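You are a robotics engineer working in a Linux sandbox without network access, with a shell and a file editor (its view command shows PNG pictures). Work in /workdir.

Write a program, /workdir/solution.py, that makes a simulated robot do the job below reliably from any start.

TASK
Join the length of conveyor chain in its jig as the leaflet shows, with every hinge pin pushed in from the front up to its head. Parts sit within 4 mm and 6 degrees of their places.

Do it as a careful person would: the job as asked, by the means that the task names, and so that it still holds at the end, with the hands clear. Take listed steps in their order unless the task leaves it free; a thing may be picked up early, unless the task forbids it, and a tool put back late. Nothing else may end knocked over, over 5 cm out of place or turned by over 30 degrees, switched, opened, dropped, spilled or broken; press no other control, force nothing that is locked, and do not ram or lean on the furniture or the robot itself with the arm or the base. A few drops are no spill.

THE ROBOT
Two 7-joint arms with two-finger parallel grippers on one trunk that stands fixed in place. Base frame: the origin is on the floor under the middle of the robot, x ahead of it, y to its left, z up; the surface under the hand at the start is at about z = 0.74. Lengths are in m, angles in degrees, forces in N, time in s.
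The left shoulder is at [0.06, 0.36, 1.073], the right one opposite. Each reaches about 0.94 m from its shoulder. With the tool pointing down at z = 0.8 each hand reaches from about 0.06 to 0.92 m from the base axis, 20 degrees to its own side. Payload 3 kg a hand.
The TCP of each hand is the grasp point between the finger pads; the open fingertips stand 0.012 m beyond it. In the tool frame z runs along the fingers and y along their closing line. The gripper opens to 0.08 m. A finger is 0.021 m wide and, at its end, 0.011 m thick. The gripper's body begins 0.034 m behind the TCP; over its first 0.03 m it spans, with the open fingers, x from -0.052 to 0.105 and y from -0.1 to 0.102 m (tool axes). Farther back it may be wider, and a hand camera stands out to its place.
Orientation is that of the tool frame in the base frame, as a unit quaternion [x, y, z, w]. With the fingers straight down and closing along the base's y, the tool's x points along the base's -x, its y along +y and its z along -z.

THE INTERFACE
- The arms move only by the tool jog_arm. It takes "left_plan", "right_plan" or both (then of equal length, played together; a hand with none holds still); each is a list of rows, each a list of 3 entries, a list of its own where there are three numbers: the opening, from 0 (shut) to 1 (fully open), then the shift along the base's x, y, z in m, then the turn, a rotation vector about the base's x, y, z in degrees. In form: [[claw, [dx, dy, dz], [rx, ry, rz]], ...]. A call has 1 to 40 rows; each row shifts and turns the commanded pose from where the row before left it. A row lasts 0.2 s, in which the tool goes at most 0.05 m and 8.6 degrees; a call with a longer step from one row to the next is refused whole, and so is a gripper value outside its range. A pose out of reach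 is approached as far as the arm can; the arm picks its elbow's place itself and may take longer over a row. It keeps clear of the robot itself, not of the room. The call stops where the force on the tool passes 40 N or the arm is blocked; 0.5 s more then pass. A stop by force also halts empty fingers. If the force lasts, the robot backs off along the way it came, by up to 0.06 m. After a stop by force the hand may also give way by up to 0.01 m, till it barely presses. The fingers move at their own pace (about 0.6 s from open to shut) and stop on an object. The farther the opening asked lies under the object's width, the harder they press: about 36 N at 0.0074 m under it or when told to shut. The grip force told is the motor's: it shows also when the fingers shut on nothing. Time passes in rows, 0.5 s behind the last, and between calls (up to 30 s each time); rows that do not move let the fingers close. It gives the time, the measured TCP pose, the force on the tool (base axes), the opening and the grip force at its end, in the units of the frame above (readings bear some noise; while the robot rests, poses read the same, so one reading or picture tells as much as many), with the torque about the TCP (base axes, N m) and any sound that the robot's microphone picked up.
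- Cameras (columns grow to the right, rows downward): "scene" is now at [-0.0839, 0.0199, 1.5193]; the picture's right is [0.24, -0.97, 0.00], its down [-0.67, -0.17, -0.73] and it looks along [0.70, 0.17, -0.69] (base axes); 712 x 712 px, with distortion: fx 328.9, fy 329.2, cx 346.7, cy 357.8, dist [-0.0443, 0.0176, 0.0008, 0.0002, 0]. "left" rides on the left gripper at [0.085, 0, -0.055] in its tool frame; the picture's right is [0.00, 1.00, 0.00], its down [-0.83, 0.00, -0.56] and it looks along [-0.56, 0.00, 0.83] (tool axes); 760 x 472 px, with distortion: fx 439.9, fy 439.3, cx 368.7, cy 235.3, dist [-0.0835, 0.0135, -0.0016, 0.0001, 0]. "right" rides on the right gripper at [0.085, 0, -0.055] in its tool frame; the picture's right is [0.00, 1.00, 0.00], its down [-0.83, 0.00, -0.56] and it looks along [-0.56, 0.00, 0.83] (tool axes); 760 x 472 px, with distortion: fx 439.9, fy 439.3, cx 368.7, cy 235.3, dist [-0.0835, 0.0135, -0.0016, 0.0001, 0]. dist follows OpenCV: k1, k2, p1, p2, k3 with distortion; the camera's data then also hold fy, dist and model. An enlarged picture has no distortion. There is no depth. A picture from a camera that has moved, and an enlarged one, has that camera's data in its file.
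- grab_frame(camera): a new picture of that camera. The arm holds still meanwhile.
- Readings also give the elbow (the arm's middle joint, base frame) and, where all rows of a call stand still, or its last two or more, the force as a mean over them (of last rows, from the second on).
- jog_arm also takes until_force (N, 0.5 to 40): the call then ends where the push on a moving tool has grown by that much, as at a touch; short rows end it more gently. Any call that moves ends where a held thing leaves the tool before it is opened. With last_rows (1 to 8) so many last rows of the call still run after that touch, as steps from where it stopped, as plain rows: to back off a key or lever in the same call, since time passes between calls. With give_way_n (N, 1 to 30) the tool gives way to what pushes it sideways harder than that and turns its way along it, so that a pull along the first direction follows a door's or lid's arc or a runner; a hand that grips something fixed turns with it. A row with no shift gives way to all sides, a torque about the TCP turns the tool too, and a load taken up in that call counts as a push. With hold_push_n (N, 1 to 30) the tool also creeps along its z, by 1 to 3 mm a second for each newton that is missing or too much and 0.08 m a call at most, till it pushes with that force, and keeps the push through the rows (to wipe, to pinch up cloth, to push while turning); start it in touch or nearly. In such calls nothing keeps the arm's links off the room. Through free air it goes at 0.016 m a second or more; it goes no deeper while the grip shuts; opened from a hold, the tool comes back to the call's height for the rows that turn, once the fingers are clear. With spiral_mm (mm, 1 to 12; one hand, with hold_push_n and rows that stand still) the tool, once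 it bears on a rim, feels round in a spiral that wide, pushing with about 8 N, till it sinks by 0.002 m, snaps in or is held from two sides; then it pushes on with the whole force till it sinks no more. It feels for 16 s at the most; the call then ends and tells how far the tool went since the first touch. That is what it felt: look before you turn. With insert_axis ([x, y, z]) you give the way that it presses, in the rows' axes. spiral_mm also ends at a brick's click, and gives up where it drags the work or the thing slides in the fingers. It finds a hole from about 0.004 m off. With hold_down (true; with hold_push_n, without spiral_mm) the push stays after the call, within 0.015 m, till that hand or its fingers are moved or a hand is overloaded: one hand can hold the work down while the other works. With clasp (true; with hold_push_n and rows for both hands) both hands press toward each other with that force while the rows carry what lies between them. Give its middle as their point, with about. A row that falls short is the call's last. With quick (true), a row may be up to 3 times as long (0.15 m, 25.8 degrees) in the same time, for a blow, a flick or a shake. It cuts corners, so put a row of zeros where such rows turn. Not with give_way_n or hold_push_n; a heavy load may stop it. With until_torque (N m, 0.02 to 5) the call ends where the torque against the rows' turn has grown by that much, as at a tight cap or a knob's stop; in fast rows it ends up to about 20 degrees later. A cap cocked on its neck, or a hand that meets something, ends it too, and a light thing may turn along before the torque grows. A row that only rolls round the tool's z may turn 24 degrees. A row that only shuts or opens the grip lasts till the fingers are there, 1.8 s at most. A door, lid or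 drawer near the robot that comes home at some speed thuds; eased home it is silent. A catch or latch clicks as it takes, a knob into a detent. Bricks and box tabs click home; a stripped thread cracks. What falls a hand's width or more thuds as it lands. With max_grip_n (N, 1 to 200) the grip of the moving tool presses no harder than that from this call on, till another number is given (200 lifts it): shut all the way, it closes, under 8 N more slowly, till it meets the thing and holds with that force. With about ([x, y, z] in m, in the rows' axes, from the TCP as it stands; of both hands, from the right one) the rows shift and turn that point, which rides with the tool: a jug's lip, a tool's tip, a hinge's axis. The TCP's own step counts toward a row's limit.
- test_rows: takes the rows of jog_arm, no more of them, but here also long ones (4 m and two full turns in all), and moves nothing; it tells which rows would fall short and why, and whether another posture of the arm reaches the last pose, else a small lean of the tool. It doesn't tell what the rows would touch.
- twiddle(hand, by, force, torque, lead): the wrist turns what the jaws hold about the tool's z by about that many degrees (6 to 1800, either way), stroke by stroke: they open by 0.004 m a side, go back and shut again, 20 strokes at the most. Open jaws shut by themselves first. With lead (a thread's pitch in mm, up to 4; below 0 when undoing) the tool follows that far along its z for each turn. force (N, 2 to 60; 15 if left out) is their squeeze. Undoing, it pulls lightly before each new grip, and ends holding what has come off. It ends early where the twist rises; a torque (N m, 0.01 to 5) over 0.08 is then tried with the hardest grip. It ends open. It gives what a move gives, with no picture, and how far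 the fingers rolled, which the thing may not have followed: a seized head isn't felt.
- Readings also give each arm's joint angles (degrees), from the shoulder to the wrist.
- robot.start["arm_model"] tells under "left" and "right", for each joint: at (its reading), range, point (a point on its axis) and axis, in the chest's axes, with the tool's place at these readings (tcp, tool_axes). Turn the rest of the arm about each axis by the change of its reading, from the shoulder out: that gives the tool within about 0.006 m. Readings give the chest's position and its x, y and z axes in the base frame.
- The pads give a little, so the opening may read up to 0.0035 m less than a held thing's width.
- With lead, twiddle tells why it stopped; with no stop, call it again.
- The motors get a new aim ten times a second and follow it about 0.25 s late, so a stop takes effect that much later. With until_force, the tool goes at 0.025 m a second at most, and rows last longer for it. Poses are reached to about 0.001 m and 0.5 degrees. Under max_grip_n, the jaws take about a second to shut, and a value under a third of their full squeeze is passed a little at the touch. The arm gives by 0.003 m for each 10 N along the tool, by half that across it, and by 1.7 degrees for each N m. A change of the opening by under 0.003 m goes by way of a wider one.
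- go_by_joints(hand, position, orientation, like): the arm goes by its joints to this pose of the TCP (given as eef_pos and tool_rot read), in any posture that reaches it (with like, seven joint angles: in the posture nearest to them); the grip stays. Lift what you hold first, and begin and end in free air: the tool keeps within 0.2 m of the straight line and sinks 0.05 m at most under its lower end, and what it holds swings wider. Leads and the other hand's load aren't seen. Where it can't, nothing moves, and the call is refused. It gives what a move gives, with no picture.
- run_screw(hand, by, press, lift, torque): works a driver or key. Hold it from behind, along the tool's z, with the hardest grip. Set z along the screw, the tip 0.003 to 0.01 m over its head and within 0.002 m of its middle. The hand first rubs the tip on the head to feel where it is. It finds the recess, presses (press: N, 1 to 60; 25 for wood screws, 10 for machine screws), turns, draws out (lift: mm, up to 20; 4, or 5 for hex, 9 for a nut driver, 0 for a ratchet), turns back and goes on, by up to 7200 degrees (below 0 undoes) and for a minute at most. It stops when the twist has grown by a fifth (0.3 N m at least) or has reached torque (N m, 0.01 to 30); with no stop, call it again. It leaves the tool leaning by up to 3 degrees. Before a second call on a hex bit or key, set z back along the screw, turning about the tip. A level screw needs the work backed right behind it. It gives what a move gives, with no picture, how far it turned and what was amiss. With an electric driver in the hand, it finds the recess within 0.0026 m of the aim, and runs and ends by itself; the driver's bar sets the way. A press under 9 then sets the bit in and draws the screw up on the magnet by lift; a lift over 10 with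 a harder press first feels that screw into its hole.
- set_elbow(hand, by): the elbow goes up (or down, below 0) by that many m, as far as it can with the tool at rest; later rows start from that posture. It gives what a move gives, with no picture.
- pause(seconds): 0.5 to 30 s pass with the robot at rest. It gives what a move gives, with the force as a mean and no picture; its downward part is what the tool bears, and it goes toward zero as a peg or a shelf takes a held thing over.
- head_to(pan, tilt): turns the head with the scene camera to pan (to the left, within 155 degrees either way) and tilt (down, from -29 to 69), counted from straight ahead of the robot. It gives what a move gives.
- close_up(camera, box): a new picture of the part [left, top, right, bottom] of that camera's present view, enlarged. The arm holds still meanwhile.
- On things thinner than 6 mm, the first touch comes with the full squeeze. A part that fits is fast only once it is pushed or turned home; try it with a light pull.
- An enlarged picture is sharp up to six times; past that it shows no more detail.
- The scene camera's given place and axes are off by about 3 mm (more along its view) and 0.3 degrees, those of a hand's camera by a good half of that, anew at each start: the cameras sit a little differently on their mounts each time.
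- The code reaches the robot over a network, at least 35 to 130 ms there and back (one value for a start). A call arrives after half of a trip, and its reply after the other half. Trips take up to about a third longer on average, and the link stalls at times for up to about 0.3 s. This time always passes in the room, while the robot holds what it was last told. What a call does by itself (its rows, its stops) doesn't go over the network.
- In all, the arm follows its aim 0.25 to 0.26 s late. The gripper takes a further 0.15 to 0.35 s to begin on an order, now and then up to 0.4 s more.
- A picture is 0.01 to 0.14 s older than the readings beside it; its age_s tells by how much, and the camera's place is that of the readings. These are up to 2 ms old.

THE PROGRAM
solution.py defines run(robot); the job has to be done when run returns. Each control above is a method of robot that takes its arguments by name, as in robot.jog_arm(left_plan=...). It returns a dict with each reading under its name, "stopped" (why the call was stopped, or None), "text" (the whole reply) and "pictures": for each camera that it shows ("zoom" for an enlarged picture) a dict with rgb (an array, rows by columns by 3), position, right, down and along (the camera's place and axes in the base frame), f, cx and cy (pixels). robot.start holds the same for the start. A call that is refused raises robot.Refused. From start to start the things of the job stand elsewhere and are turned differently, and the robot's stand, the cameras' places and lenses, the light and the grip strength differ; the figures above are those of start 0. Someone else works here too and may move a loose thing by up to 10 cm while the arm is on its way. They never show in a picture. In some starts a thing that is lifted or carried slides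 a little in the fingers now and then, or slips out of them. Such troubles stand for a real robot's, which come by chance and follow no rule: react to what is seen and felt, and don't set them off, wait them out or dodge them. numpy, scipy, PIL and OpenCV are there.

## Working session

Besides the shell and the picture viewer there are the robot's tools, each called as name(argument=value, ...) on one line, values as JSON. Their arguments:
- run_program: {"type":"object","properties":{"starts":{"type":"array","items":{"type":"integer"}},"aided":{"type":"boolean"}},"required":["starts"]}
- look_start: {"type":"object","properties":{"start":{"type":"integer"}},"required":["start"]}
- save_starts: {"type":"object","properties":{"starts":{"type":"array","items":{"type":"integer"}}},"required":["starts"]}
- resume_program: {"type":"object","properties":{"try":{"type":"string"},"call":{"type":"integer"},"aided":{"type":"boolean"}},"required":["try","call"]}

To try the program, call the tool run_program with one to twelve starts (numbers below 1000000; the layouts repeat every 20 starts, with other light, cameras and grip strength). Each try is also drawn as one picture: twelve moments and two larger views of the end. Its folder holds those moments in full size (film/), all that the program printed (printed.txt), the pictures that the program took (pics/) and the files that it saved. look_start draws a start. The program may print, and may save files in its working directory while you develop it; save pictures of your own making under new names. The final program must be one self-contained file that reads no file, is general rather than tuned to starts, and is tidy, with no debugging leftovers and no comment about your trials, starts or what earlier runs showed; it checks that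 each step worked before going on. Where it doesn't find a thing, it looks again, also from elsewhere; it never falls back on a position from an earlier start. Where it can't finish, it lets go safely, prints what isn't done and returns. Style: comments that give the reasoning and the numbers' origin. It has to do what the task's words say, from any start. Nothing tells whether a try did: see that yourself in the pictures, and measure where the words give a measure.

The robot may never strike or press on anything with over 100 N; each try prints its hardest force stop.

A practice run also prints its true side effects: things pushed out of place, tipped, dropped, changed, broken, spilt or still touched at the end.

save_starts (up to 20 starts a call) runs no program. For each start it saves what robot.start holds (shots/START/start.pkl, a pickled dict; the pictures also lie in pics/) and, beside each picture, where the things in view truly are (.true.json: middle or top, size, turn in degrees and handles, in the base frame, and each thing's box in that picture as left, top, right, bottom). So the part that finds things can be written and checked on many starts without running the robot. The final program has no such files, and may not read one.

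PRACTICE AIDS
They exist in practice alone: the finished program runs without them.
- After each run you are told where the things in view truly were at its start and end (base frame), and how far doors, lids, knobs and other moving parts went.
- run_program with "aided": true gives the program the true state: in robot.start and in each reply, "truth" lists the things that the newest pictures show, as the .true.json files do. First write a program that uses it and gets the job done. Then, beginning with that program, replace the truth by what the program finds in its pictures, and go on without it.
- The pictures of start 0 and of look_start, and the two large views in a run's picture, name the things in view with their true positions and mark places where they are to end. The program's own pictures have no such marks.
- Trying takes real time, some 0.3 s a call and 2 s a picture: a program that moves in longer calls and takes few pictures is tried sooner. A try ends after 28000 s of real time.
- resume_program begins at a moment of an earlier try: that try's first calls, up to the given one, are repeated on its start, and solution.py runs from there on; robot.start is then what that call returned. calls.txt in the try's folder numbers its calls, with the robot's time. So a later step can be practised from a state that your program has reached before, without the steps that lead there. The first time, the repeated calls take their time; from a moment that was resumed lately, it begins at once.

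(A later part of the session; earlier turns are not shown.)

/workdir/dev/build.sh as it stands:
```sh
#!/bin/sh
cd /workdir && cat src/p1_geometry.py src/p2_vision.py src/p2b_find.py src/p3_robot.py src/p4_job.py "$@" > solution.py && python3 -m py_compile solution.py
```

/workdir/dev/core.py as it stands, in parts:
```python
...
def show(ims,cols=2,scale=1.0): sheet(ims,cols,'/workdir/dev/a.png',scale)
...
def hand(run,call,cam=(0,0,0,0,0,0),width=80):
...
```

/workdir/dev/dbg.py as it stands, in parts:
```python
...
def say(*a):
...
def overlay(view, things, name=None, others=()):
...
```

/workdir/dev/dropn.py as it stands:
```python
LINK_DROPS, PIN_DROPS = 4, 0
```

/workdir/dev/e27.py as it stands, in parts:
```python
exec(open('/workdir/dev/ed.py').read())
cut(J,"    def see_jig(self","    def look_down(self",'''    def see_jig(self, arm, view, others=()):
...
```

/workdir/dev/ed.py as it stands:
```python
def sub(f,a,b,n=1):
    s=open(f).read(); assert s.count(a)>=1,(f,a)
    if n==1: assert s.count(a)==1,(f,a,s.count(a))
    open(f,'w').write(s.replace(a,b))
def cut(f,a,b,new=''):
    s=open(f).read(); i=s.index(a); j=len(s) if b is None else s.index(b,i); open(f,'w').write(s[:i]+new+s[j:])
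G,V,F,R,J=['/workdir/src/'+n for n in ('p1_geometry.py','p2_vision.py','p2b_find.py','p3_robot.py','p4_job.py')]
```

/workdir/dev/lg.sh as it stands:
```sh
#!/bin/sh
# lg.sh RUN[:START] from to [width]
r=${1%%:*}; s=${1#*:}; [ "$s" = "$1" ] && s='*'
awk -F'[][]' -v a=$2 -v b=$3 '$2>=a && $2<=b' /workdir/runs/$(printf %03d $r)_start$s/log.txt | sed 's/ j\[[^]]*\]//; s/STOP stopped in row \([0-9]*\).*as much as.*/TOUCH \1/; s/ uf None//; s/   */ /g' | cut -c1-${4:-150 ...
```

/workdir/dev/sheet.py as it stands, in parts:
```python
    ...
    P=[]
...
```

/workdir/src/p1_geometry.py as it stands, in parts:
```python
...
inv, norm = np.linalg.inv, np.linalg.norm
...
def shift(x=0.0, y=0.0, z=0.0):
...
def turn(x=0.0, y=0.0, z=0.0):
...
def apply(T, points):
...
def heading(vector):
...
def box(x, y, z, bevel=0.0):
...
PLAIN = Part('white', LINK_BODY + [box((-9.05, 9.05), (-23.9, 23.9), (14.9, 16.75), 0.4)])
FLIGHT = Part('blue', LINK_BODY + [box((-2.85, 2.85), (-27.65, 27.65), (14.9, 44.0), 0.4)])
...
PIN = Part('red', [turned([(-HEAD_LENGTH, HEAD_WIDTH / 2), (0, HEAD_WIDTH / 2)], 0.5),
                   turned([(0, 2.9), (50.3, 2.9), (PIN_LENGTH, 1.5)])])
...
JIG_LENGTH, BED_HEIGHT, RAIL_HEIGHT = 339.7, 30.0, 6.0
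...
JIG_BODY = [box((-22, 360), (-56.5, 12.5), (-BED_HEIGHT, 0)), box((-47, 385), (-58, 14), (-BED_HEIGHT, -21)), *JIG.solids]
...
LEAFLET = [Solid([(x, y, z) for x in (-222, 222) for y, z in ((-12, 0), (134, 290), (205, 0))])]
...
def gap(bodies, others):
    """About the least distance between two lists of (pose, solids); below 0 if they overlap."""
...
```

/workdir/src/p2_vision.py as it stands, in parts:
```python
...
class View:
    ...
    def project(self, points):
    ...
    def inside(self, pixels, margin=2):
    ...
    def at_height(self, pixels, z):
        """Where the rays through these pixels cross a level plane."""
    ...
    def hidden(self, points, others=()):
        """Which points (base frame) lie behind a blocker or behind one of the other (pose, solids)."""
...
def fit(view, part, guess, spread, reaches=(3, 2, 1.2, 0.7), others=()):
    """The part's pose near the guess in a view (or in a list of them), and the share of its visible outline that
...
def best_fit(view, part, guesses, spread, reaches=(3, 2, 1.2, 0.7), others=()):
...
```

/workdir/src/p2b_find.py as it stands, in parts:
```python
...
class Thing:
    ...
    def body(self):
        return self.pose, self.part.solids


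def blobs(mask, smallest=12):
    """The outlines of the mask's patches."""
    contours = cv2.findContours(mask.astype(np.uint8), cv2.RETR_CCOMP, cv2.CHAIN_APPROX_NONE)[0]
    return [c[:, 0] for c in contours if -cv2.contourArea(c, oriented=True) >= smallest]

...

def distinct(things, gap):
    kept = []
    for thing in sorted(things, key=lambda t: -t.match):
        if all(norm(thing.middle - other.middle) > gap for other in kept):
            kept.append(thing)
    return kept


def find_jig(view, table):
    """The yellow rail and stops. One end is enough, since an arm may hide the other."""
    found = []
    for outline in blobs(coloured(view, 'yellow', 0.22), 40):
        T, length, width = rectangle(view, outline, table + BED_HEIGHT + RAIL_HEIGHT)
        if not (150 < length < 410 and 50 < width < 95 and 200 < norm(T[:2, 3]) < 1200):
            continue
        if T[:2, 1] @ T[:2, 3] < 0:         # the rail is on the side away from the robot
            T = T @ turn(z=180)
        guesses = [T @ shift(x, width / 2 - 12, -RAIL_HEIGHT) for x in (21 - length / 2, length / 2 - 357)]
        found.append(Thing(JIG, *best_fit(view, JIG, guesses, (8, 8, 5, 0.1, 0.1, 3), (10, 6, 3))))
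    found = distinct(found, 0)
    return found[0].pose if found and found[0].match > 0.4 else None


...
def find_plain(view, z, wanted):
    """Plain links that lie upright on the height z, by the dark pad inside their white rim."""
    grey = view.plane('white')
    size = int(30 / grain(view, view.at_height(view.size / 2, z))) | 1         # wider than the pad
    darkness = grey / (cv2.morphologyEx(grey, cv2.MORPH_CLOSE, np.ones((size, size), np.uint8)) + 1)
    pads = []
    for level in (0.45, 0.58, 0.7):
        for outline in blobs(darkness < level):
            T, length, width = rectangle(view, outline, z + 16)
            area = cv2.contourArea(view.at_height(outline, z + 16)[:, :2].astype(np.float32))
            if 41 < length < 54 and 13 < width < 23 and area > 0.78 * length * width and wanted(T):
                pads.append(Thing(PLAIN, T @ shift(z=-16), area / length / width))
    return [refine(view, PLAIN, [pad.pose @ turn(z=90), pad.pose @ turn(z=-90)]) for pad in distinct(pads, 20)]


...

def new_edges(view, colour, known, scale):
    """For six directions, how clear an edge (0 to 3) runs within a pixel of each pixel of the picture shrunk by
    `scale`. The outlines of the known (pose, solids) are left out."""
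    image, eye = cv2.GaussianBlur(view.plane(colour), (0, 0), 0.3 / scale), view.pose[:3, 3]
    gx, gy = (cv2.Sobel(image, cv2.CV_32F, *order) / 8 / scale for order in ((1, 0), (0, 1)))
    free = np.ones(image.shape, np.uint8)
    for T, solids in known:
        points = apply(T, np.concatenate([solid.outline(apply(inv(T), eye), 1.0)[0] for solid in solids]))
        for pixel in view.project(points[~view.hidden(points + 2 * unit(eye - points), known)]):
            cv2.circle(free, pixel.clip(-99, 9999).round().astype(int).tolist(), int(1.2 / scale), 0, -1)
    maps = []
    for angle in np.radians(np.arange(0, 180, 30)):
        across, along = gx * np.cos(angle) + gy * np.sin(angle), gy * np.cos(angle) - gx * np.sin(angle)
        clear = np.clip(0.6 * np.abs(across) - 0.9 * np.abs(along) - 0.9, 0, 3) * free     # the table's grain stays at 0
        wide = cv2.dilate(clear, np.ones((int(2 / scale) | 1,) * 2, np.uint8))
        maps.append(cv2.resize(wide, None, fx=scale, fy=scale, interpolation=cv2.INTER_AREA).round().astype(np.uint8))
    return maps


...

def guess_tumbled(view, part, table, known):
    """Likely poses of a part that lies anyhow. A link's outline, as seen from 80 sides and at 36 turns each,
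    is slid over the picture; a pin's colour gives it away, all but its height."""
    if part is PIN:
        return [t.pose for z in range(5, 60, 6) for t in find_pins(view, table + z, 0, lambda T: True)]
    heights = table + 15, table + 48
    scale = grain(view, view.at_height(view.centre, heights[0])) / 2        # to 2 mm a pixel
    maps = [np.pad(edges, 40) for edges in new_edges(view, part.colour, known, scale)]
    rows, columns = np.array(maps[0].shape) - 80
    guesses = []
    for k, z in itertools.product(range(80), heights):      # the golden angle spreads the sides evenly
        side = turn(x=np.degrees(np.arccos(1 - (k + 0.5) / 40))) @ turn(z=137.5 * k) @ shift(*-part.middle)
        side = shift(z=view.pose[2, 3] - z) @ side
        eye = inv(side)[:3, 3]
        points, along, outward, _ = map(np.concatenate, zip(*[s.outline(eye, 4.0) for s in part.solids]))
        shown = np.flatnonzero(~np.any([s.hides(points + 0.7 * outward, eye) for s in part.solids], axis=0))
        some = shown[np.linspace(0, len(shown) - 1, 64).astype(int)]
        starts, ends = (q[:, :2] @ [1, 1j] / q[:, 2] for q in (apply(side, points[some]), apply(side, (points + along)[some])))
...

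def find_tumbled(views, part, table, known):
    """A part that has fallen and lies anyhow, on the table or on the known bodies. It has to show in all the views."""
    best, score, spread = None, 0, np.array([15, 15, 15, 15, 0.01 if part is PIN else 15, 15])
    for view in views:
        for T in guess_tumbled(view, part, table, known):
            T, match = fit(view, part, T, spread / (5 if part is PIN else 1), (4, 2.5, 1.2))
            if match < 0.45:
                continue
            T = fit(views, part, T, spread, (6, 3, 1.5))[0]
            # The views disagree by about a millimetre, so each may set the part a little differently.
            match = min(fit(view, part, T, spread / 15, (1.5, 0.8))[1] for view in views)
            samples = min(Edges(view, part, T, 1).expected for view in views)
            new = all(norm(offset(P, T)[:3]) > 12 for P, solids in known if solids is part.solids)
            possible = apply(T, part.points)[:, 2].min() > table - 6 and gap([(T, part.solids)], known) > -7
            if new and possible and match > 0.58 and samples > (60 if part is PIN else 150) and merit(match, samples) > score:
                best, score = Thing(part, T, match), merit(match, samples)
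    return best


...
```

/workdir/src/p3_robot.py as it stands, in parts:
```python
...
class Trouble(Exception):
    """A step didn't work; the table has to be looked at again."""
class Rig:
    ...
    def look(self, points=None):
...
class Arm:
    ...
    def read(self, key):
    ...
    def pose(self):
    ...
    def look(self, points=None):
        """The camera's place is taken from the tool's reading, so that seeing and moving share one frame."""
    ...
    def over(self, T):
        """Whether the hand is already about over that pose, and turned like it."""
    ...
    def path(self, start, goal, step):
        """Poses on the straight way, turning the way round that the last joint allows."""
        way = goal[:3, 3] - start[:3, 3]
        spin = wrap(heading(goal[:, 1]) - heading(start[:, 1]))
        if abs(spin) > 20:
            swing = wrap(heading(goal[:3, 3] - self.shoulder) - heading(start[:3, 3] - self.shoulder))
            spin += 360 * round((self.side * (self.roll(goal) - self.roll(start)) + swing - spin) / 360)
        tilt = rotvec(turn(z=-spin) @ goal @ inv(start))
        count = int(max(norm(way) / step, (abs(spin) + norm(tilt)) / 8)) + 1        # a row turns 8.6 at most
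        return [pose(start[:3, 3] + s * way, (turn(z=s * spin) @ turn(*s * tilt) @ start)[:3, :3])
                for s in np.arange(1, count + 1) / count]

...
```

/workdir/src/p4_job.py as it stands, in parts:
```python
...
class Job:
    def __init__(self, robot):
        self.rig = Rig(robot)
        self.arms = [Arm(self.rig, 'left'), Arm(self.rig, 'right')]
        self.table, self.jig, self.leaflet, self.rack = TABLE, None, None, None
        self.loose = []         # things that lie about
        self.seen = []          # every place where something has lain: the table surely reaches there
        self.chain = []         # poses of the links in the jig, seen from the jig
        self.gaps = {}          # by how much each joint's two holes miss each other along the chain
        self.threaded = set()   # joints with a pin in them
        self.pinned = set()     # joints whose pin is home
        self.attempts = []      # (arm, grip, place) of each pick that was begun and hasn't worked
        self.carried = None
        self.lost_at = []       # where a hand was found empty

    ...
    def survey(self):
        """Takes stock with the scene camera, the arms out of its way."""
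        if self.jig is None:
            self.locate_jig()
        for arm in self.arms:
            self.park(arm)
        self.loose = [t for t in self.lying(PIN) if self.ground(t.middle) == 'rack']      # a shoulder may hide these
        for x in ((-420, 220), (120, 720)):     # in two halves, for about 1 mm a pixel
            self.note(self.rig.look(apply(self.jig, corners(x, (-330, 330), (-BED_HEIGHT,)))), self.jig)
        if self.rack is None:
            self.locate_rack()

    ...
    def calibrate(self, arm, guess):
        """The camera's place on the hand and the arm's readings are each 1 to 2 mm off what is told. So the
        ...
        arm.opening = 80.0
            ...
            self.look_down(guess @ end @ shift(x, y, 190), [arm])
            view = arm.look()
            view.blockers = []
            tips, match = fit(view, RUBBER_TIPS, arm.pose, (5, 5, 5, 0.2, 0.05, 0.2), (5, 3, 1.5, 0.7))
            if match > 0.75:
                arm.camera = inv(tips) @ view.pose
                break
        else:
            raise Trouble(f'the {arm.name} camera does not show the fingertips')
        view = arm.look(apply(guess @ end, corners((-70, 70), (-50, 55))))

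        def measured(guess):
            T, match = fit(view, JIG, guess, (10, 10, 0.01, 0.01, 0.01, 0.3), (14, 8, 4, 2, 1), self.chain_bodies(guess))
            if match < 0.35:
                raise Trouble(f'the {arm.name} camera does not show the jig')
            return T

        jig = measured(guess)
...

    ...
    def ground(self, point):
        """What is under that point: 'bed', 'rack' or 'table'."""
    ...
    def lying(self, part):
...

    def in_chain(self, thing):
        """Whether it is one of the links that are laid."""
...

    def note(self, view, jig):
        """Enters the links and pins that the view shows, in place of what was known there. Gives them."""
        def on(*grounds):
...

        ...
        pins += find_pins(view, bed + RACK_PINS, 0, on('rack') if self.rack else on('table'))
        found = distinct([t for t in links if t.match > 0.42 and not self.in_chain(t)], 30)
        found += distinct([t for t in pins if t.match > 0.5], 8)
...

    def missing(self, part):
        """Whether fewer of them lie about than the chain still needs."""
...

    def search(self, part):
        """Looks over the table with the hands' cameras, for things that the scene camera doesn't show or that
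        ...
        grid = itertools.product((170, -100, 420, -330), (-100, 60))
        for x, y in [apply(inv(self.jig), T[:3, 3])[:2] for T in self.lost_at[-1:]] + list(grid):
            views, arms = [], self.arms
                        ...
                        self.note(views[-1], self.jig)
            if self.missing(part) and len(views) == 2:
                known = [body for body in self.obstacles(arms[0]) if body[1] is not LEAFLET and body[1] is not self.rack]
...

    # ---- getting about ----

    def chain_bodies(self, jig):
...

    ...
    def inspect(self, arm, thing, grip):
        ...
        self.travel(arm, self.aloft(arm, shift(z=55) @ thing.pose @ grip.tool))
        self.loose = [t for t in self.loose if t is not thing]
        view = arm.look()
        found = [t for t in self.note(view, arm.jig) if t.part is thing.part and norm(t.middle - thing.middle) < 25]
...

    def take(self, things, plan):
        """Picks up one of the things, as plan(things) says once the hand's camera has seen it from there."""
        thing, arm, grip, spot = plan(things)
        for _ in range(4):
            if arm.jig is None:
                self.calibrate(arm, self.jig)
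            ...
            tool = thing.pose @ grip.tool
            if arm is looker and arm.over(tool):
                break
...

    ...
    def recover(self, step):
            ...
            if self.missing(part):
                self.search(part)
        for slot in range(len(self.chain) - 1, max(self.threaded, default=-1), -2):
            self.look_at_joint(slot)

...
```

View /workdir/dev/a.png

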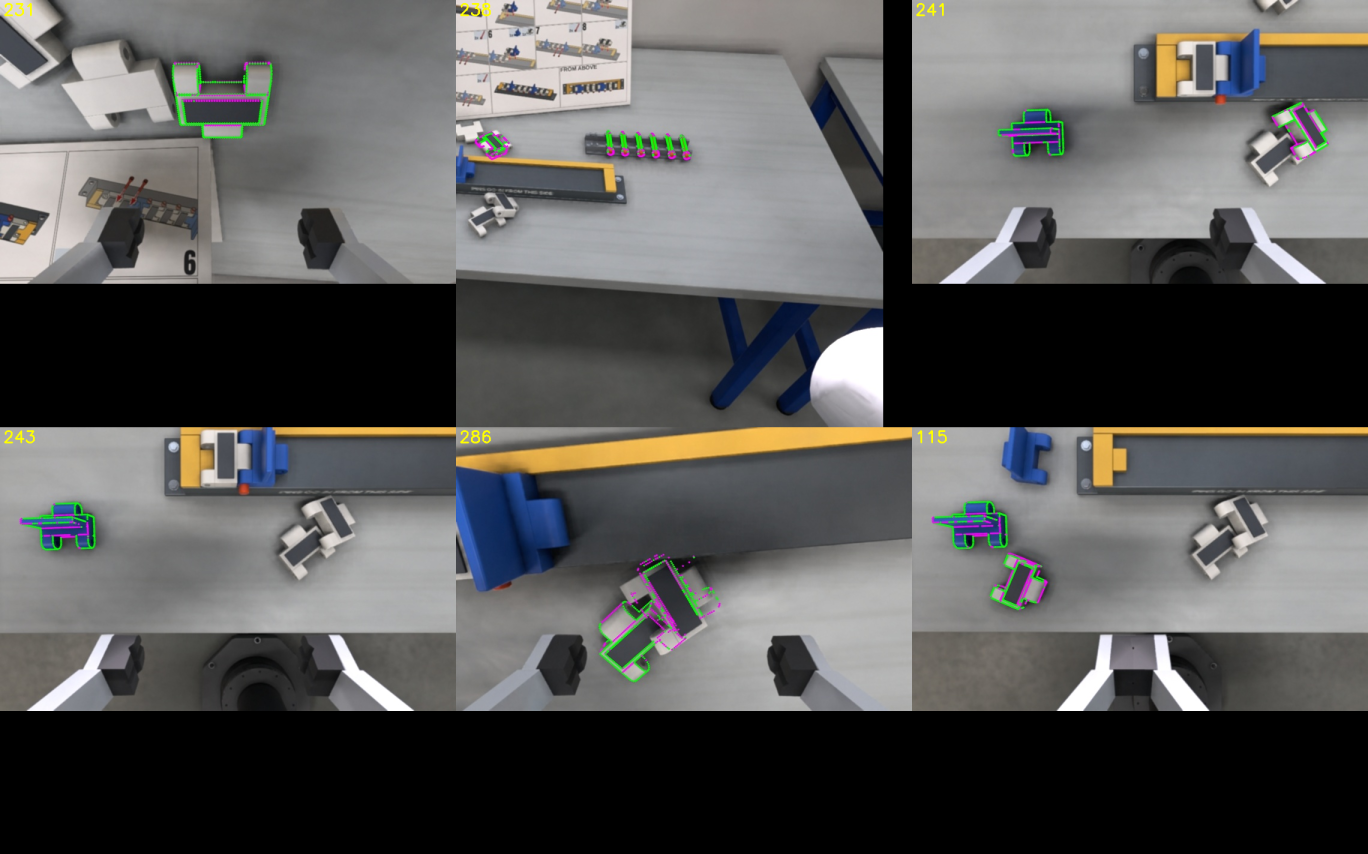

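```bash
cd /workdir && dev/lg.sh 26:101 283 620 210 | grep "noted.*'w', 5[67][0-9]\|TROUBLE\| plan \|inspect\|tumbled white (" | cut -c1-170 | head -50; dev/lg.sh 26:101 119 156 150 | grep " rows \|SWING\|close"| head -30
```

```text
[283] plan [578. 15. 747.] left cost 24.0 open 80 risk 7.7 reach 218 [539. -56.]
[286] inspect fit white match 0.31 off [ 0.78 -0.52 0.51 -0.23 -1.14 -0.49]
[286] TROUBLE in add_link a part is no longer where it was
[295] tumbled white (array([574., 15., 757.]), 'z axis', array([ 0.28, -0.22, 0.93]), np.float64(0.7))
[297] noted [('w', 542, 47, 749, 39, 0.65), ('w', 576, 13, 755, -67, 0.47)]
[299] noted [('w', 542, 47, 749, 39, 0.67), ('w', 577, 15, 747, 115, 0.49)]
[335] plan [577. 15. 747.] right cost 24.0 open 80 risk 11.6 reach 200 [539. -56.]
[338] inspect fit white match 0.36 off [ 1.09 -0.31 -0.39 0.18 -0.17 -0.49]
[338] TROUBLE in add_link a part is no longer where it was
[347] tumbled white (array([574., 15., 757.]), 'z axis', array([ 0.28, -0.22, 0.93]), np.float64(0.71))
[351] noted [('w', 578, 15, 748, -66, 0.48)]
[387] plan [775. 162. 749.] left cost 11.0 open 68 risk 10.4 reach 85 [740. 219.]
[390] plan [772. 162. 749.] left cost 12.0 open 64 risk 0.0 reach 69 [740. 219.]
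[393] TROUBLE in add_link the hand met something on the way down
[402] tumbled white (array([574., 16., 758.]), 'z axis', array([ 0.28, -0.22, 0.93]), np.float64(0.71))
[404] noted [('w', 542, 47, 748, 39, 0.65), ('w', 576, 13, 754, -66, 0.48)]
[406] noted [('w', 578, 15, 748, 115, 0.51)]
[442] plan [775. 162. 749.] left cost 11.0 open 68 risk 10.3 reach 85 [740. 219.]
[445] inspect fit white match 0.69 off [-2.51 0.45 -0.71 0.22 -1.11 0.02]
[445] plan [772. 162. 748.] left cost 14.0 open 64 risk 0.0 reach 122 [740. 244.]
[447] plan [775. 162. 749.] left cost 11.0 open 68 risk 10.5 reach 84 [740. 219.]
[449] plan [772. 162. 749.] left cost 14.0 open 64 risk 0.0 reach 120 [740. 244.]
[451] plan [775. 162. 749.] left cost 11.0 open 68 risk 10.6 reach 84 [740. 219.]
[451] TROUBLE in add_link the part cannot be made out
[460] tumbled white (array([574., 15., 757.]), 'z axis', array([ 0.28, -0.22, 0.93]), np.float64(0.72))
[464] noted [('w', 542, 47, 749, 39, 0.66), ('w', 578, 15, 747, -66, 0.51)]
[500] plan [578. 15. 747.] left cost 24.0 open 80 risk 2.9 reach 225 [539. -56.]
[503] inspect fit white match 0.34 off [-0.91 1.06 0.28 1.47 2.88 0.21]
[503] TROUBLE in add_link a part is no longer where it was
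[512] tumbled white (array([574., 16., 758.]), 'z axis', array([ 0.28, -0.23, 0.93]), np.float64(0.7))
[516] noted [('w', 578, 15, 747, 115, 0.5)]
[552] plan [775. 162. 749.] left cost 11.0 open 68 risk 10.5 reach 85 [740. 219.]
[555] plan [772. 162. 748.] left cost 14.0 open 64 risk 0.0 reach 120 [740. 244.]
[557] plan [775. 162. 749.] left cost 11.0 open 68 risk 10.6 reach 84 [740. 219.]
[559] plan [772. 162. 749.] left cost 14.0 open 64 risk 0.0 reach 121 [740. 244.]
[561] plan [775. 162. 748.] left cost 11.0 open 68 risk 11.3 reach 84 [740. 219.]
[561] TROUBLE in add_link the part cannot be made out
[570] tumbled white (array([573., 16., 758.]), 'z axis', array([ 0.28, -0.22, 0.93]), np.float64(0.71))
[572] noted [('w', 542, 47, 749, 39, 0.65), ('w', 576, 13, 754, -66, 0.46)]
[574] noted [('w', 578, 15, 747, -66, 0.52)]
[608] plan [578. 15. 747.] right cost 24.0 open 80 risk 2.9 reach 197 [539. -56.]
[613] noted [('w', 541, 47, 749, 39, 0.63), ('w', 575, 14, 752, 115, 0.43)]
[613] inspect fit white match 0.33 off [-1.45 1.19 0.47 1.27 2.27 -0.09]
[613] plan [575. 14. 752.] right cost 24.0 open 80 risk 11.2 reach 203 [539. -56.]
[615] inspect fit white match 0.24 off [-0.86 -1.71 -1.07 3.2 -6.02 1.67]
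[615] TROUBLE in add_link a part is no longer where it was
[120] t395 l rows 9 d[200.1 69.6 0. ] -> [704.6 33.8 946.6] F[-0.1 -0.3 -1.1] w0.0 
[122] t398 l rows 5 d[-40.1 -69.9 -0. ] -> [664.7 -36.3 946.3] F[0.3 0. 0.3] w0.0 
[124] t429 l rows 13 d[-119.3 340.2 0. ] -> [545.4 303.8 946.9] F[0.4 0.9 0.4] w0.0 
[126] t432 l rows 5 d[-40.1 -69.9 -0. ] -> [505.2 233.1 947.8] F[-0.7 0.9 -0.4] w0.0 
[128] t451 l rows 9 d[200.1 69.6 0. ] -> [705.5 303.1 947.4] F[-0.1 0.2 0.2] w0.0 
[130] t453 l rows 5 d[-40.1 -69.9 -0. ] -> [664.8 233.7 947.7] F[-0.2 0. 0.3] w0.0 
[132] t480 l rows 16 d[-120.9 -449.8 -0. ] -> [ 546.6 -215.7 947.6] F[0.3 0.4 0.6] w0.0 
[134] t482 l rows 5 d[-40.1 -69.9 -0. ] -> [ 504.5 -286. 948. ] F[-0.5 0.1 0.2] w0.0 
[136] t495 l rows 9 d[-138.2 201. 125.9] -> [ 367.9 -85.9 1073.6] F[ 0.5 -0.2 0.5] w0.0 
[137] t498 l SWING -> [ 269.2 724.1 1072.9] like [-60, 10, 0, 115, 0, 60, 0] 
[138] t502 r SWING -> [ 587.2 -241.7 1073.2] like [13, 10, 0, 115, 0, 60, -167] 
[139] t504 r rows 7 d[ 117. 25.4 -126.1] -> [ 703.8 -216.3 946.8] F[ 0.4 -0.5 -0.5] w80.1 
[141] t507 r rows 5 d[-40.1 -69.9 -0. ] -> [ 663.7 -287.2 947.3] F[0.2 0.3 0.5] w80.1 
[143] t536 r rows 6 d[-68.2 -8.3 125.9] -> [ 595.2 -296.3 1072.9] F[-0.5 -0.1 -0.9] w80.1 
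[144] t540 r SWING -> [ 329.6 -681.9 1073. ] like [-50, 10, 0, 115, 0, 60, 0] 
[145] t543 l SWING -> [ 576.1 519.4 1073.4] like [-17, 10, 0, 115, 0, 60, -17] 
[146] t545 l rows 6 d[ 49.1 14.5 -126.3] -> [624.3 533.1 947.3] F[-0.5 0.4 0.9] w0.0 
[148] t554 l rows 25 d[-119.6 -69.8 -0. ] -> [505.3 464.1 946.6] F[-0.3 0.4 -0.6] w0.0 
[150] t583 l rows 18 d[239.8 29.8 0. ] -> [744.8 494.2 945.7] F[-0.2 -0.3 0.1] w0.0 
[152] t587 l rows 18 d[-79.8 -30.1 -0. ] -> [666.2 463.2 946.4] F[-0.4 -0.1 0.1] w0.0 
[154] t614 l rows 6 d[-73.4 -12.6 125.9] -> [ 591.8 450.1 1071. ] F[-0.3 0.2 0. ] w0.0 
[155] t619 l SWING -> [ 269.8 723.5 1072.7] like [-60, 10, 0, 115, 0, 60, 0] 
[156] t628 l SWING -> [ 497.8 283.2 1073. ] like [10, 10, 0, 115, 0, 60, -103] 
```

```bash
cd /workdir && cat > dev/t_t3.py <<'E'
exec(open('/workdir/dev/core.py').read())
run='26:101'
jig=shift(664.2,169.5,770)@turn(z=-90)
def V(c): return hand(run,c,width=0)[0]
vs=[V(121),V(123)]
known=[(jig,JIG_BODY),(shift(743,43,740)@turn(z=127),PLAIN.solids),(shift(774,162,740)@turn(z=10),PLAIN.solids),(shift(649,276,740)@turn(z=83),FLIGHT.solids)]
import time
for v in vs:
    t0=time.time(); gs=guess_tumbled(v,PLAIN,740,known)
    print([ (i,*apply(T,PLAIN.middle).round().astype(int).tolist(),round(T[2,2],1)) for i,T in enumerate(gs)][:25],time.time()-t0)
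T0=shift(773,97,756.75)@turn(z=-161)@turn(x=180)
for T in (T0,T0@turn(z=180)):
    T,m=fit(vs,PLAIN,T,(15,)*6,(6,3,1.5)); print(apply(T,PLAIN.middle),[fit(v,PLAIN,T,np.ones(6),(1.5,.8))[1] for v in vs],gap([(T,PLAIN.solids)],known))
    if m>0.4: ims=[overlay(v,[(PLAIN,T)]) for v in vs]
show(ims,2,0.7)
E
grep calibrated runs/026_start101/log.txt | head -1; python3 dev/t_t3.py
```

```text
[13]  calibrated left cam [-0.12 -0.46 -0.47  0.   -0.02 -0.08] jig [664.72 168.79 770.2 ] [-0.35  1.64 -3.28  0.    0.   -0.31]
[(0, 875, 1, 789, np.float64(0.4)), (1, 833, 97, 812, np.float64(0.3)), (2, 874, -19, 792, np.float64(-0.5)), (3, 859, -15, 821, np.float64(-0.5)), (4, 876, 1, 789, np.float64(-0.6)), (5, 876, -23, 793, np.float64(0.5)), (6, 842, 105, 782, np.float64(-0.3)), (7, 843, 120, 786, np.float64(0.3)), (8, 755, -126, 805, np.float64(0.9)), (9, 843, 101, 781, np.float64(-0.2)), (10, 874, -3, 789, np.float64(-0.4)), (11, 856, -32, 824, np.float64(-0.5)), (12, 875, 10, 788, np.float64(-0.4)), (13, 874, -13, 790, np.float64(0.4)), (14, 830, 118, 818, np.float64(0.4)), (15, 876, -2, 790, np.float64(0.5)), (16, 741, -143, 818, np.float64(-0.1)), (17, 845, 98, 781, np.float64(0.2)), (18, 830, 107, 814, np.float64(0.3)), (19, 756, -128, 806, np.float64(0.1)), (20, 873, 20, 786, np.float64(-0.3)), (21, 754, -131, 809, np.float64(-0.2)), (22, 753, -106, 831, np.float64(0.9)), (23, 875, 10, 788, np.float64(0.4)), (24, 861, 11, 818, np.float64(0.5))] 6.316671848297119
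[(0, 745, -219, 826, np.float64(0.9)), (1, 745, -146, 818, np.float64(0.9)), (2, 731, -207, 814, np.float64(-0.1)), (3, 745, -216, 824, np.float64(0.4)), (4, 741, -226, 832, np.float64(-0.6)), (5, 744, -131, 810, np.float64(0.4)), (6, 721, -186, 839, np.float64(0.0)), (7, 744, -211, 820, np.float64(-0.3)), (8, 751, -172, 794, np.float64(0.2)), (9, 731, -194, 805, np.float64(0.0)), (10, 738, -192, 846, np.float64(-0.6)), (11, 728, -188, 841, np.float64(-0.1)), (12, 739, -195, 849, np.float64(0.6)), (13, 738, -192, 846, np.float64(1.0)), (14, 744, -211, 820, np.float64(-0.2)), (15, 755, -143, 781, np.float64(0.4)), (16, 745, -219, 826, np.float64(0.9)), (17, 737, -192, 846, np.float64(0.9)), (18, 732, -193, 804, np.float64(-0.2)), (19, 744, -216, 824, np.float64(0.7)), (20, 730, -162, 824, np.float64(0.0)), (21, 746, -209, 819, np.float64(0.0)), (22, 738, -190, 845, np.float64(1.0)), (23, 731, -188, 801, np.float64(-0.2)), (24, 744, -211, 820, np.float64(-0.2))] 4.6636857986450195
[772.2   99.05 749.12] [np.float64(0.6875), np.float64(0.7129337539432177)] 1.7604559575775554
[772.46  99.43 748.05] [np.float64(0.5202702702702703), np.float64(0.4483870967741935)] -3.8198998937063546
```

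View /workdir/dev/a.png

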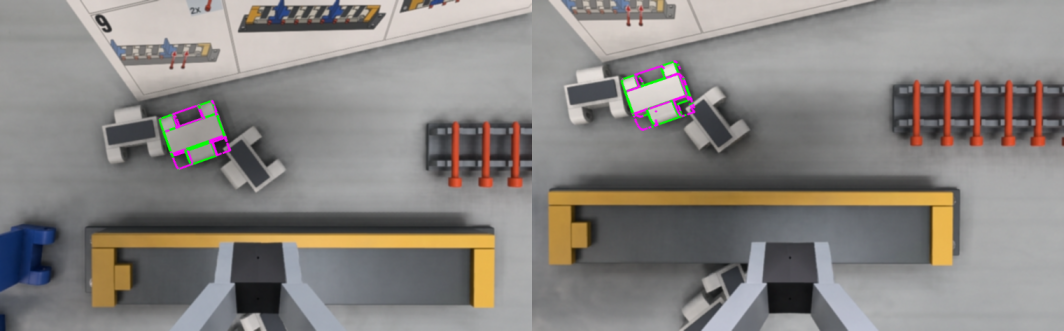

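```bash
cd /workdir && cat > dev/e28.py <<'E'
exec(open('/workdir/dev/ed.py').read())
# --- finder: blind to the leaflet, the rack and the fingers
sub(F,'''def guess_tumbled(view, part, table, known):
    """Likely poses of a part that lies anyhow. A link's outline, as seen from 80 sides and at 36 turns each,
    is slid over the picture; a pin's colour gives it away, all but its height."""''',
'''def guess_tumbled(view, part, table, known, clutter):
    """Likely poses of a part that lies anyhow. A link's outline, as seen from 80 sides and at 36 turns each,
    is slid over the picture, less the clutter in it; a pin's colour gives it away, all but its height."""''')
sub(F,'''    maps = [np.pad(edges, 40) for edges in new_edges(view, part.colour, known, scale)]
    rows, columns = np.array(maps[0].shape) - 80
''','''    maps = new_edges(view, part.colour, known, scale)
    rows, columns = maps[0].shape
    pixels = np.indices((rows, columns)).reshape(2, -1)[::-1].T / scale
    covered = view.hidden(view.at_height(pixels, table + 1), clutter).reshape(rows, columns)
    maps = [np.pad(edges * ~covered, 40) for edges in maps]
''')
sub(F,"def find_tumbled(views, part, table, known):","def find_tumbled(views, part, table, known, clutter):")
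sub(F,"guess_tumbled(view, part, table, known):\n            T","guess_tumbled(view, part, table, known, clutter):\n            T")
sub(F,"def new_edges(",'''def find_again(view, thing, leans=(0,)):
    """The thing near where it is thought to be. With leans, it may be tipped by about so many degrees any way."""
    part, middle = thing.part, shift(*thing.part.middle)
    spread = np.array([3, 3, 2, 3, 0.01 if part is PIN else 3, 3])
    ways = [(x, y) for x, y in itertools.product(leans, leans) if part is not PIN or y == 0]
    guesses = [thing.pose @ middle @ turn(x, y) @ turn(z=end) @ inv(middle) for x, y in ways for end in (0, 180)]
    guess = best_fit(view, part, guesses, 3 * spread, (5, 3, 1.5))[0] if len(leans) > 1 else thing.pose
    return Thing(part, *fit(view, part, guess, spread, (4, 2.5, 1.2, 0.7)))


def new_edges(''')
# --- job
sub(J,"self.loose = [t for t in self.lying(PIN) if self.ground(t.middle) == 'rack']      # a shoulder may hide these",
      "self.loose = [t for t in self.loose if not self.flat(t)]    # it misses fallen things, and a shoulder may hide the rack")
sub(J,"    def in_chain(self",'''    def flat(self, thing):
        """Whether it lies as it should on the table or the bed."""
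        floor = self.table + BED_HEIGHT * (self.ground(thing.middle) == 'bed')
        return thing.pose[2, 2] > 0.99 and abs(apply(thing.pose, thing.part.points)[:, 2].min() - floor) < 5

    def in_chain(self''')
cut(J,"        found = distinct([t for t in links","    def missing(self",'''        found = [t for t in links + pins if not self.in_chain(t)]
        # One that is known to lean may pass for one that lies flat, so both have their say.
        found += [find_again(view, old) for old in self.loose if not self.flat(old)
                  and self.ground(old.middle) != 'rack' and any(old.is_at(t) for t in found)]
        found = distinct([t for t in found if t.match > (0.5 if t.part is PIN else 0.42)])
        return self.enter([t for t in found if view.inside(view.project(apply(t.pose, t.part.points))).all()])

    def enter(self, things):
        self.loose = things + [old for old in self.loose if not any(old.is_at(new) for new in things)]
        self.seen += [t.middle[:2] for t in things]
        return things

''')
sub(F,'''        return self.pose, self.part.solids

''','''        return self.pose, self.part.solids

    def is_at(self, other):
        """Whether the two are too close to be different things."""
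        return self.part is other.part and norm((self.middle - other.middle)[:2]) < (12 if self.part is PIN else 25)

''')
sub(F,'''def distinct(things, gap):
    kept = []''','''def distinct(things):
    """The best match at each place, the best first."""
    kept = []''')
sub(F,"if all(norm(thing.middle - other.middle) > gap for other in kept):","if not any(thing.is_at(other) for other in kept):")
sub(F,"found = distinct(found, 0)","found = distinct(found)")
sub(F,"distinct(pads, 20)","distinct(pads)")
sub(J,"for T in self.lost_at[-1:]] + list(grid):","for T in self.lost_at[::-1][:3]] + list(grid):")
cut(J,"            if self.missing(part) and len(views) == 2:","    # ---- getting about",'''            while self.missing(part) and len(views) == 2:
                known = [(arms[0].jig, JIG_BODY), *self.chain_bodies(arms[0].jig), *(t.body for t in self.loose)]
                clutter = [(self.leaflet, LEAFLET), (self.jig, self.rack or [])]
                found = find_tumbled(views, part, self.table, known, clutter)
                if found is None or any(found.is_at(t) for t in self.loose):
                    break
                self.enter([found])

''')
sub(J,"known = [(arms[0].jig, JIG_BODY), *self.chain_bodies(arms[0].jig), *(t.body for t in self.loose)]","known = [(self.jig, JIG_BODY), *self.chain_bodies(self.jig), *(t.body for t in self.loose)]")
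cut(J,"        self.loose = [t for t in self.loose if t is not thing]\n        view = arm.look()","    def take(self",'''        view = arm.look()
        found = [t for t in self.note(view, arm.jig) if thing.is_at(t)]
        for leans in ((0,), (-30, -15, 0, 15, 30)):         # it may not lie flat
            if all(t.match < 0.6 for t in found):
                found.append(find_again(view, thing, leans))
        self.loose = [t for t in self.loose if not thing.is_at(t)]
        best = distinct(found)[0]
        if best.match < 0.5:
            self.lost_at.append(thing.pose)
            raise Trouble('a part is no longer where it was')
        self.attempts.pop()
        return self.enter([best])[0]

''')
sub(J,'''        for _ in range(4):
            if arm.jig is None:''','''        for looks in range(4):
            if arm.jig is None:''')
sub(J,"if arm is looker and arm.over(tool):","if arm is looker and (looks or arm.over(tool)):")
sub(J,"self.lost_at = []       # where a hand was found empty","self.lost_at = []       # where things went missing")
sub(R,"        count = int(max(norm(way) / step, (abs(spin) + norm(tilt)) / 8)) + 1        # a row turns 8.6 at most",
      "        # A row turns 8.6 degrees at most. Downward it goes slowly, as the load could drop under the hand.\n        count = int(max(norm(way) / step, -way[2] / 14, (abs(spin) + norm(tilt)) / 8)) + 1")
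E
python3 dev/e28.py && cat > dev/t_t4.py <<'E'
exec(open('/workdir/dev/core.py').read())
import time
run='26:101'
jig=shift(664.7,168.8,770)@turn(z=-90)
cam=(-0.12,-0.46,-0.47,0,0,-0.08)
ims=[]
for c,w,h in ((286,80,115),(503,80,-66),(286,80,-66)):
    v=hand(run,c,cam,width=w)[0]; t0=time.time()
    t=find_again(v,Thing(PLAIN,shift(578,15,738.7)@turn(z=h)),(-30,-15,0,15,30))
    print(c,t.middle,t.pose[:3,2],heading(t.pose[:,0]),round(t.match,2),round(time.time()-t0,1)); ims.append(overlay(v,[(PLAIN,t.pose)]))
vs=[hand(run,c,cam,width=0)[0] for c in (121,123)]
known=[(jig,JIG_BODY),(shift(743,43,740)@turn(z=127),PLAIN.solids),(shift(774,162,740)@turn(z=10),PLAIN.solids),(shift(649,276,740)@turn(z=83),FLIGHT.solids)]
known+=[(shift(729,-160-30*i,763)@turn(z=-90),PIN.solids) for i in range(7)]
lay=pickle.load(open('/workdir/dev/layouts.pkl','rb')); lf=lay[21][1].copy(); lf[2,3]=740
clutter=[(lf,LEAFLET),(jig,[box((308,529),(71,123),(-30,-3))])]
t0=time.time(); t=find_tumbled(vs,PLAIN,740,known,clutter); print(t and (t.middle,t.pose[:3,2],t.match),time.time()-t0)
if t: ims.append(overlay(vs[0],[(PLAIN,t.pose)]))
show(ims,2,0.6)
E
python3 dev/t_t4.py
```

```text
286 [567.76  17.   731.51] [ 0.2  -0.07  0.98] -65.99528442595415 0.64 5.2
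503 [572.31  17.45 729.91] [ 0.16 -0.01  0.99] 114.68900303851903 0.48 4.9
286 [567.77  17.   731.52] [ 0.2  -0.07  0.98] -65.99082836810533 0.64 3.1
(array([772.52,  99.24, 749.58]), array([-0.03,  0.02, -1.  ]), np.float64(0.6875)) 18.62865138053894
```

View /workdir/dev/a.png

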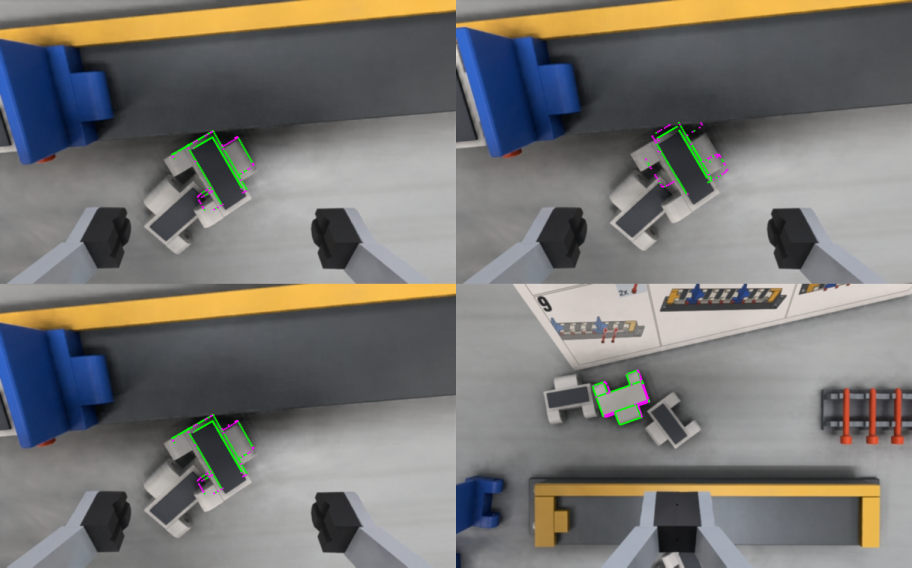

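```bash
cd /workdir && cat > dev/e29.py <<'E'
exec(open('/workdir/dev/ed.py').read())
cut(F,"def find_again(","def new_edges(",'''def find_again(view, thing):
    """The thing near where it is thought to be, however it lies."""
    spread = (3, 3, 2, 3, 0.01 if thing.part is PIN else 3, 3)
    return Thing(thing.part, *fit(view, thing.part, thing.pose, spread, (4, 2.5, 1.2, 0.7)))


''')
cut(J,"        for leans in ((0,)","        self.attempts.pop()\n        return self.enter",'''        if all(t.match < 0.6 for t in found):
            found.append(find_again(view, thing))
        self.loose = [t for t in self.loose if not thing.is_at(t)]
        best = distinct(found)[0]
        if best.match < 0.5:
            self.lost_at.append(thing.pose)
            self.doubted.append(thing)
            raise Trouble('a part does not lie as it seemed to')
''')
sub(J,"        found = distinct([t for t in found if t.match > (0.5 if t.part is PIN else 0.42)])\n",
"        found = distinct([t for t in found if t.match > (0.6 if any(map(t.is_at, self.doubted)) else 0.5 if t.part is PIN else 0.42)])\n")
sub(J,"        self.lost_at = []       # where things went missing\n","        self.lost_at = []       # where things went missing\n        self.doubted = []       # things that a close look did not bear out\n")
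sub(J,"                self.search(part)\n        for slot in","                self.search(part)\n        self.doubted = []\n        for slot in")
E
python3 dev/e29.py; cat > dev/t_match.py <<'E'
import glob,re,numpy as np,sys
out={'w':[],'b':[],'r':[]}
for d in sorted(sum([glob.glob(f'/workdir/runs/{r}_*') for r in sys.argv[1:]],[])):
    L=open(d+'/log.txt').read().split('\n')
    for i,l in enumerate(L):
        m=re.match(r'\[(\d+)\]  plan \[(.*?)\]',l)
        if not m: continue
        p=np.array(m[2].split(),float); best=None
        for k in L[max(0,i-3):i]:
            if not k.startswith(f'[{m[1]}]'): continue
            if 'noted' in k and 'ADD_' not in ''.join(L[i-1:i]):
                for t in eval(k.split('noted')[1]):
                    if np.linalg.norm(np.array(t[1:3])-p[:2])<6: best=(t[0],t[5])
            mm=re.search(r'inspect fit (\w+) match (\S+)',k)
            if mm: best=(mm[1][0],max(float(mm[2]),best[1] if best else 0))
        if best: out[best[0]].append((best[1],d[-11:],m[1]))
for k,v in out.items(): print(k,len(v),sorted(v)[:6],np.median([x[0] for x in v]))
E
python3 dev/t_match.py 020 024 025
```

```text
w 176 [(0.57, '020_start72', '329'), (0.59, '020_start72', '187'), (0.59, '020_start72', '335'), (0.6, '020_start63', '104'), (0.6, '020_start63', '198'), (0.6, '020_start66', '417')] 0.67
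b 48 [(0.62, '020_start68', '37'), (0.62, '024_start81', '38'), (0.62, '024_start91', '39'), (0.65, '020_start63', '248'), (0.65, '020_start64', '198'), (0.66, '024_start89', '191')] 0.71
r 134 [(0.86, '024_start81', '372'), (0.86, '025_start98', '283'), (0.87, '020_start72', '157'), (0.87, '025_start85', '396'), (0.87, '025_start98', '263'), (0.88, '020_start64', '336')] 0.955
```

```bash
cd /workdir && echo "LINK_DROPS, PIN_DROPS = 3, 1" > dev/dropn.py; dev/build.sh dev/dbg.py dev/hooks.py dev/dropn.py dev/drop.py
```

```text
(no output)
```

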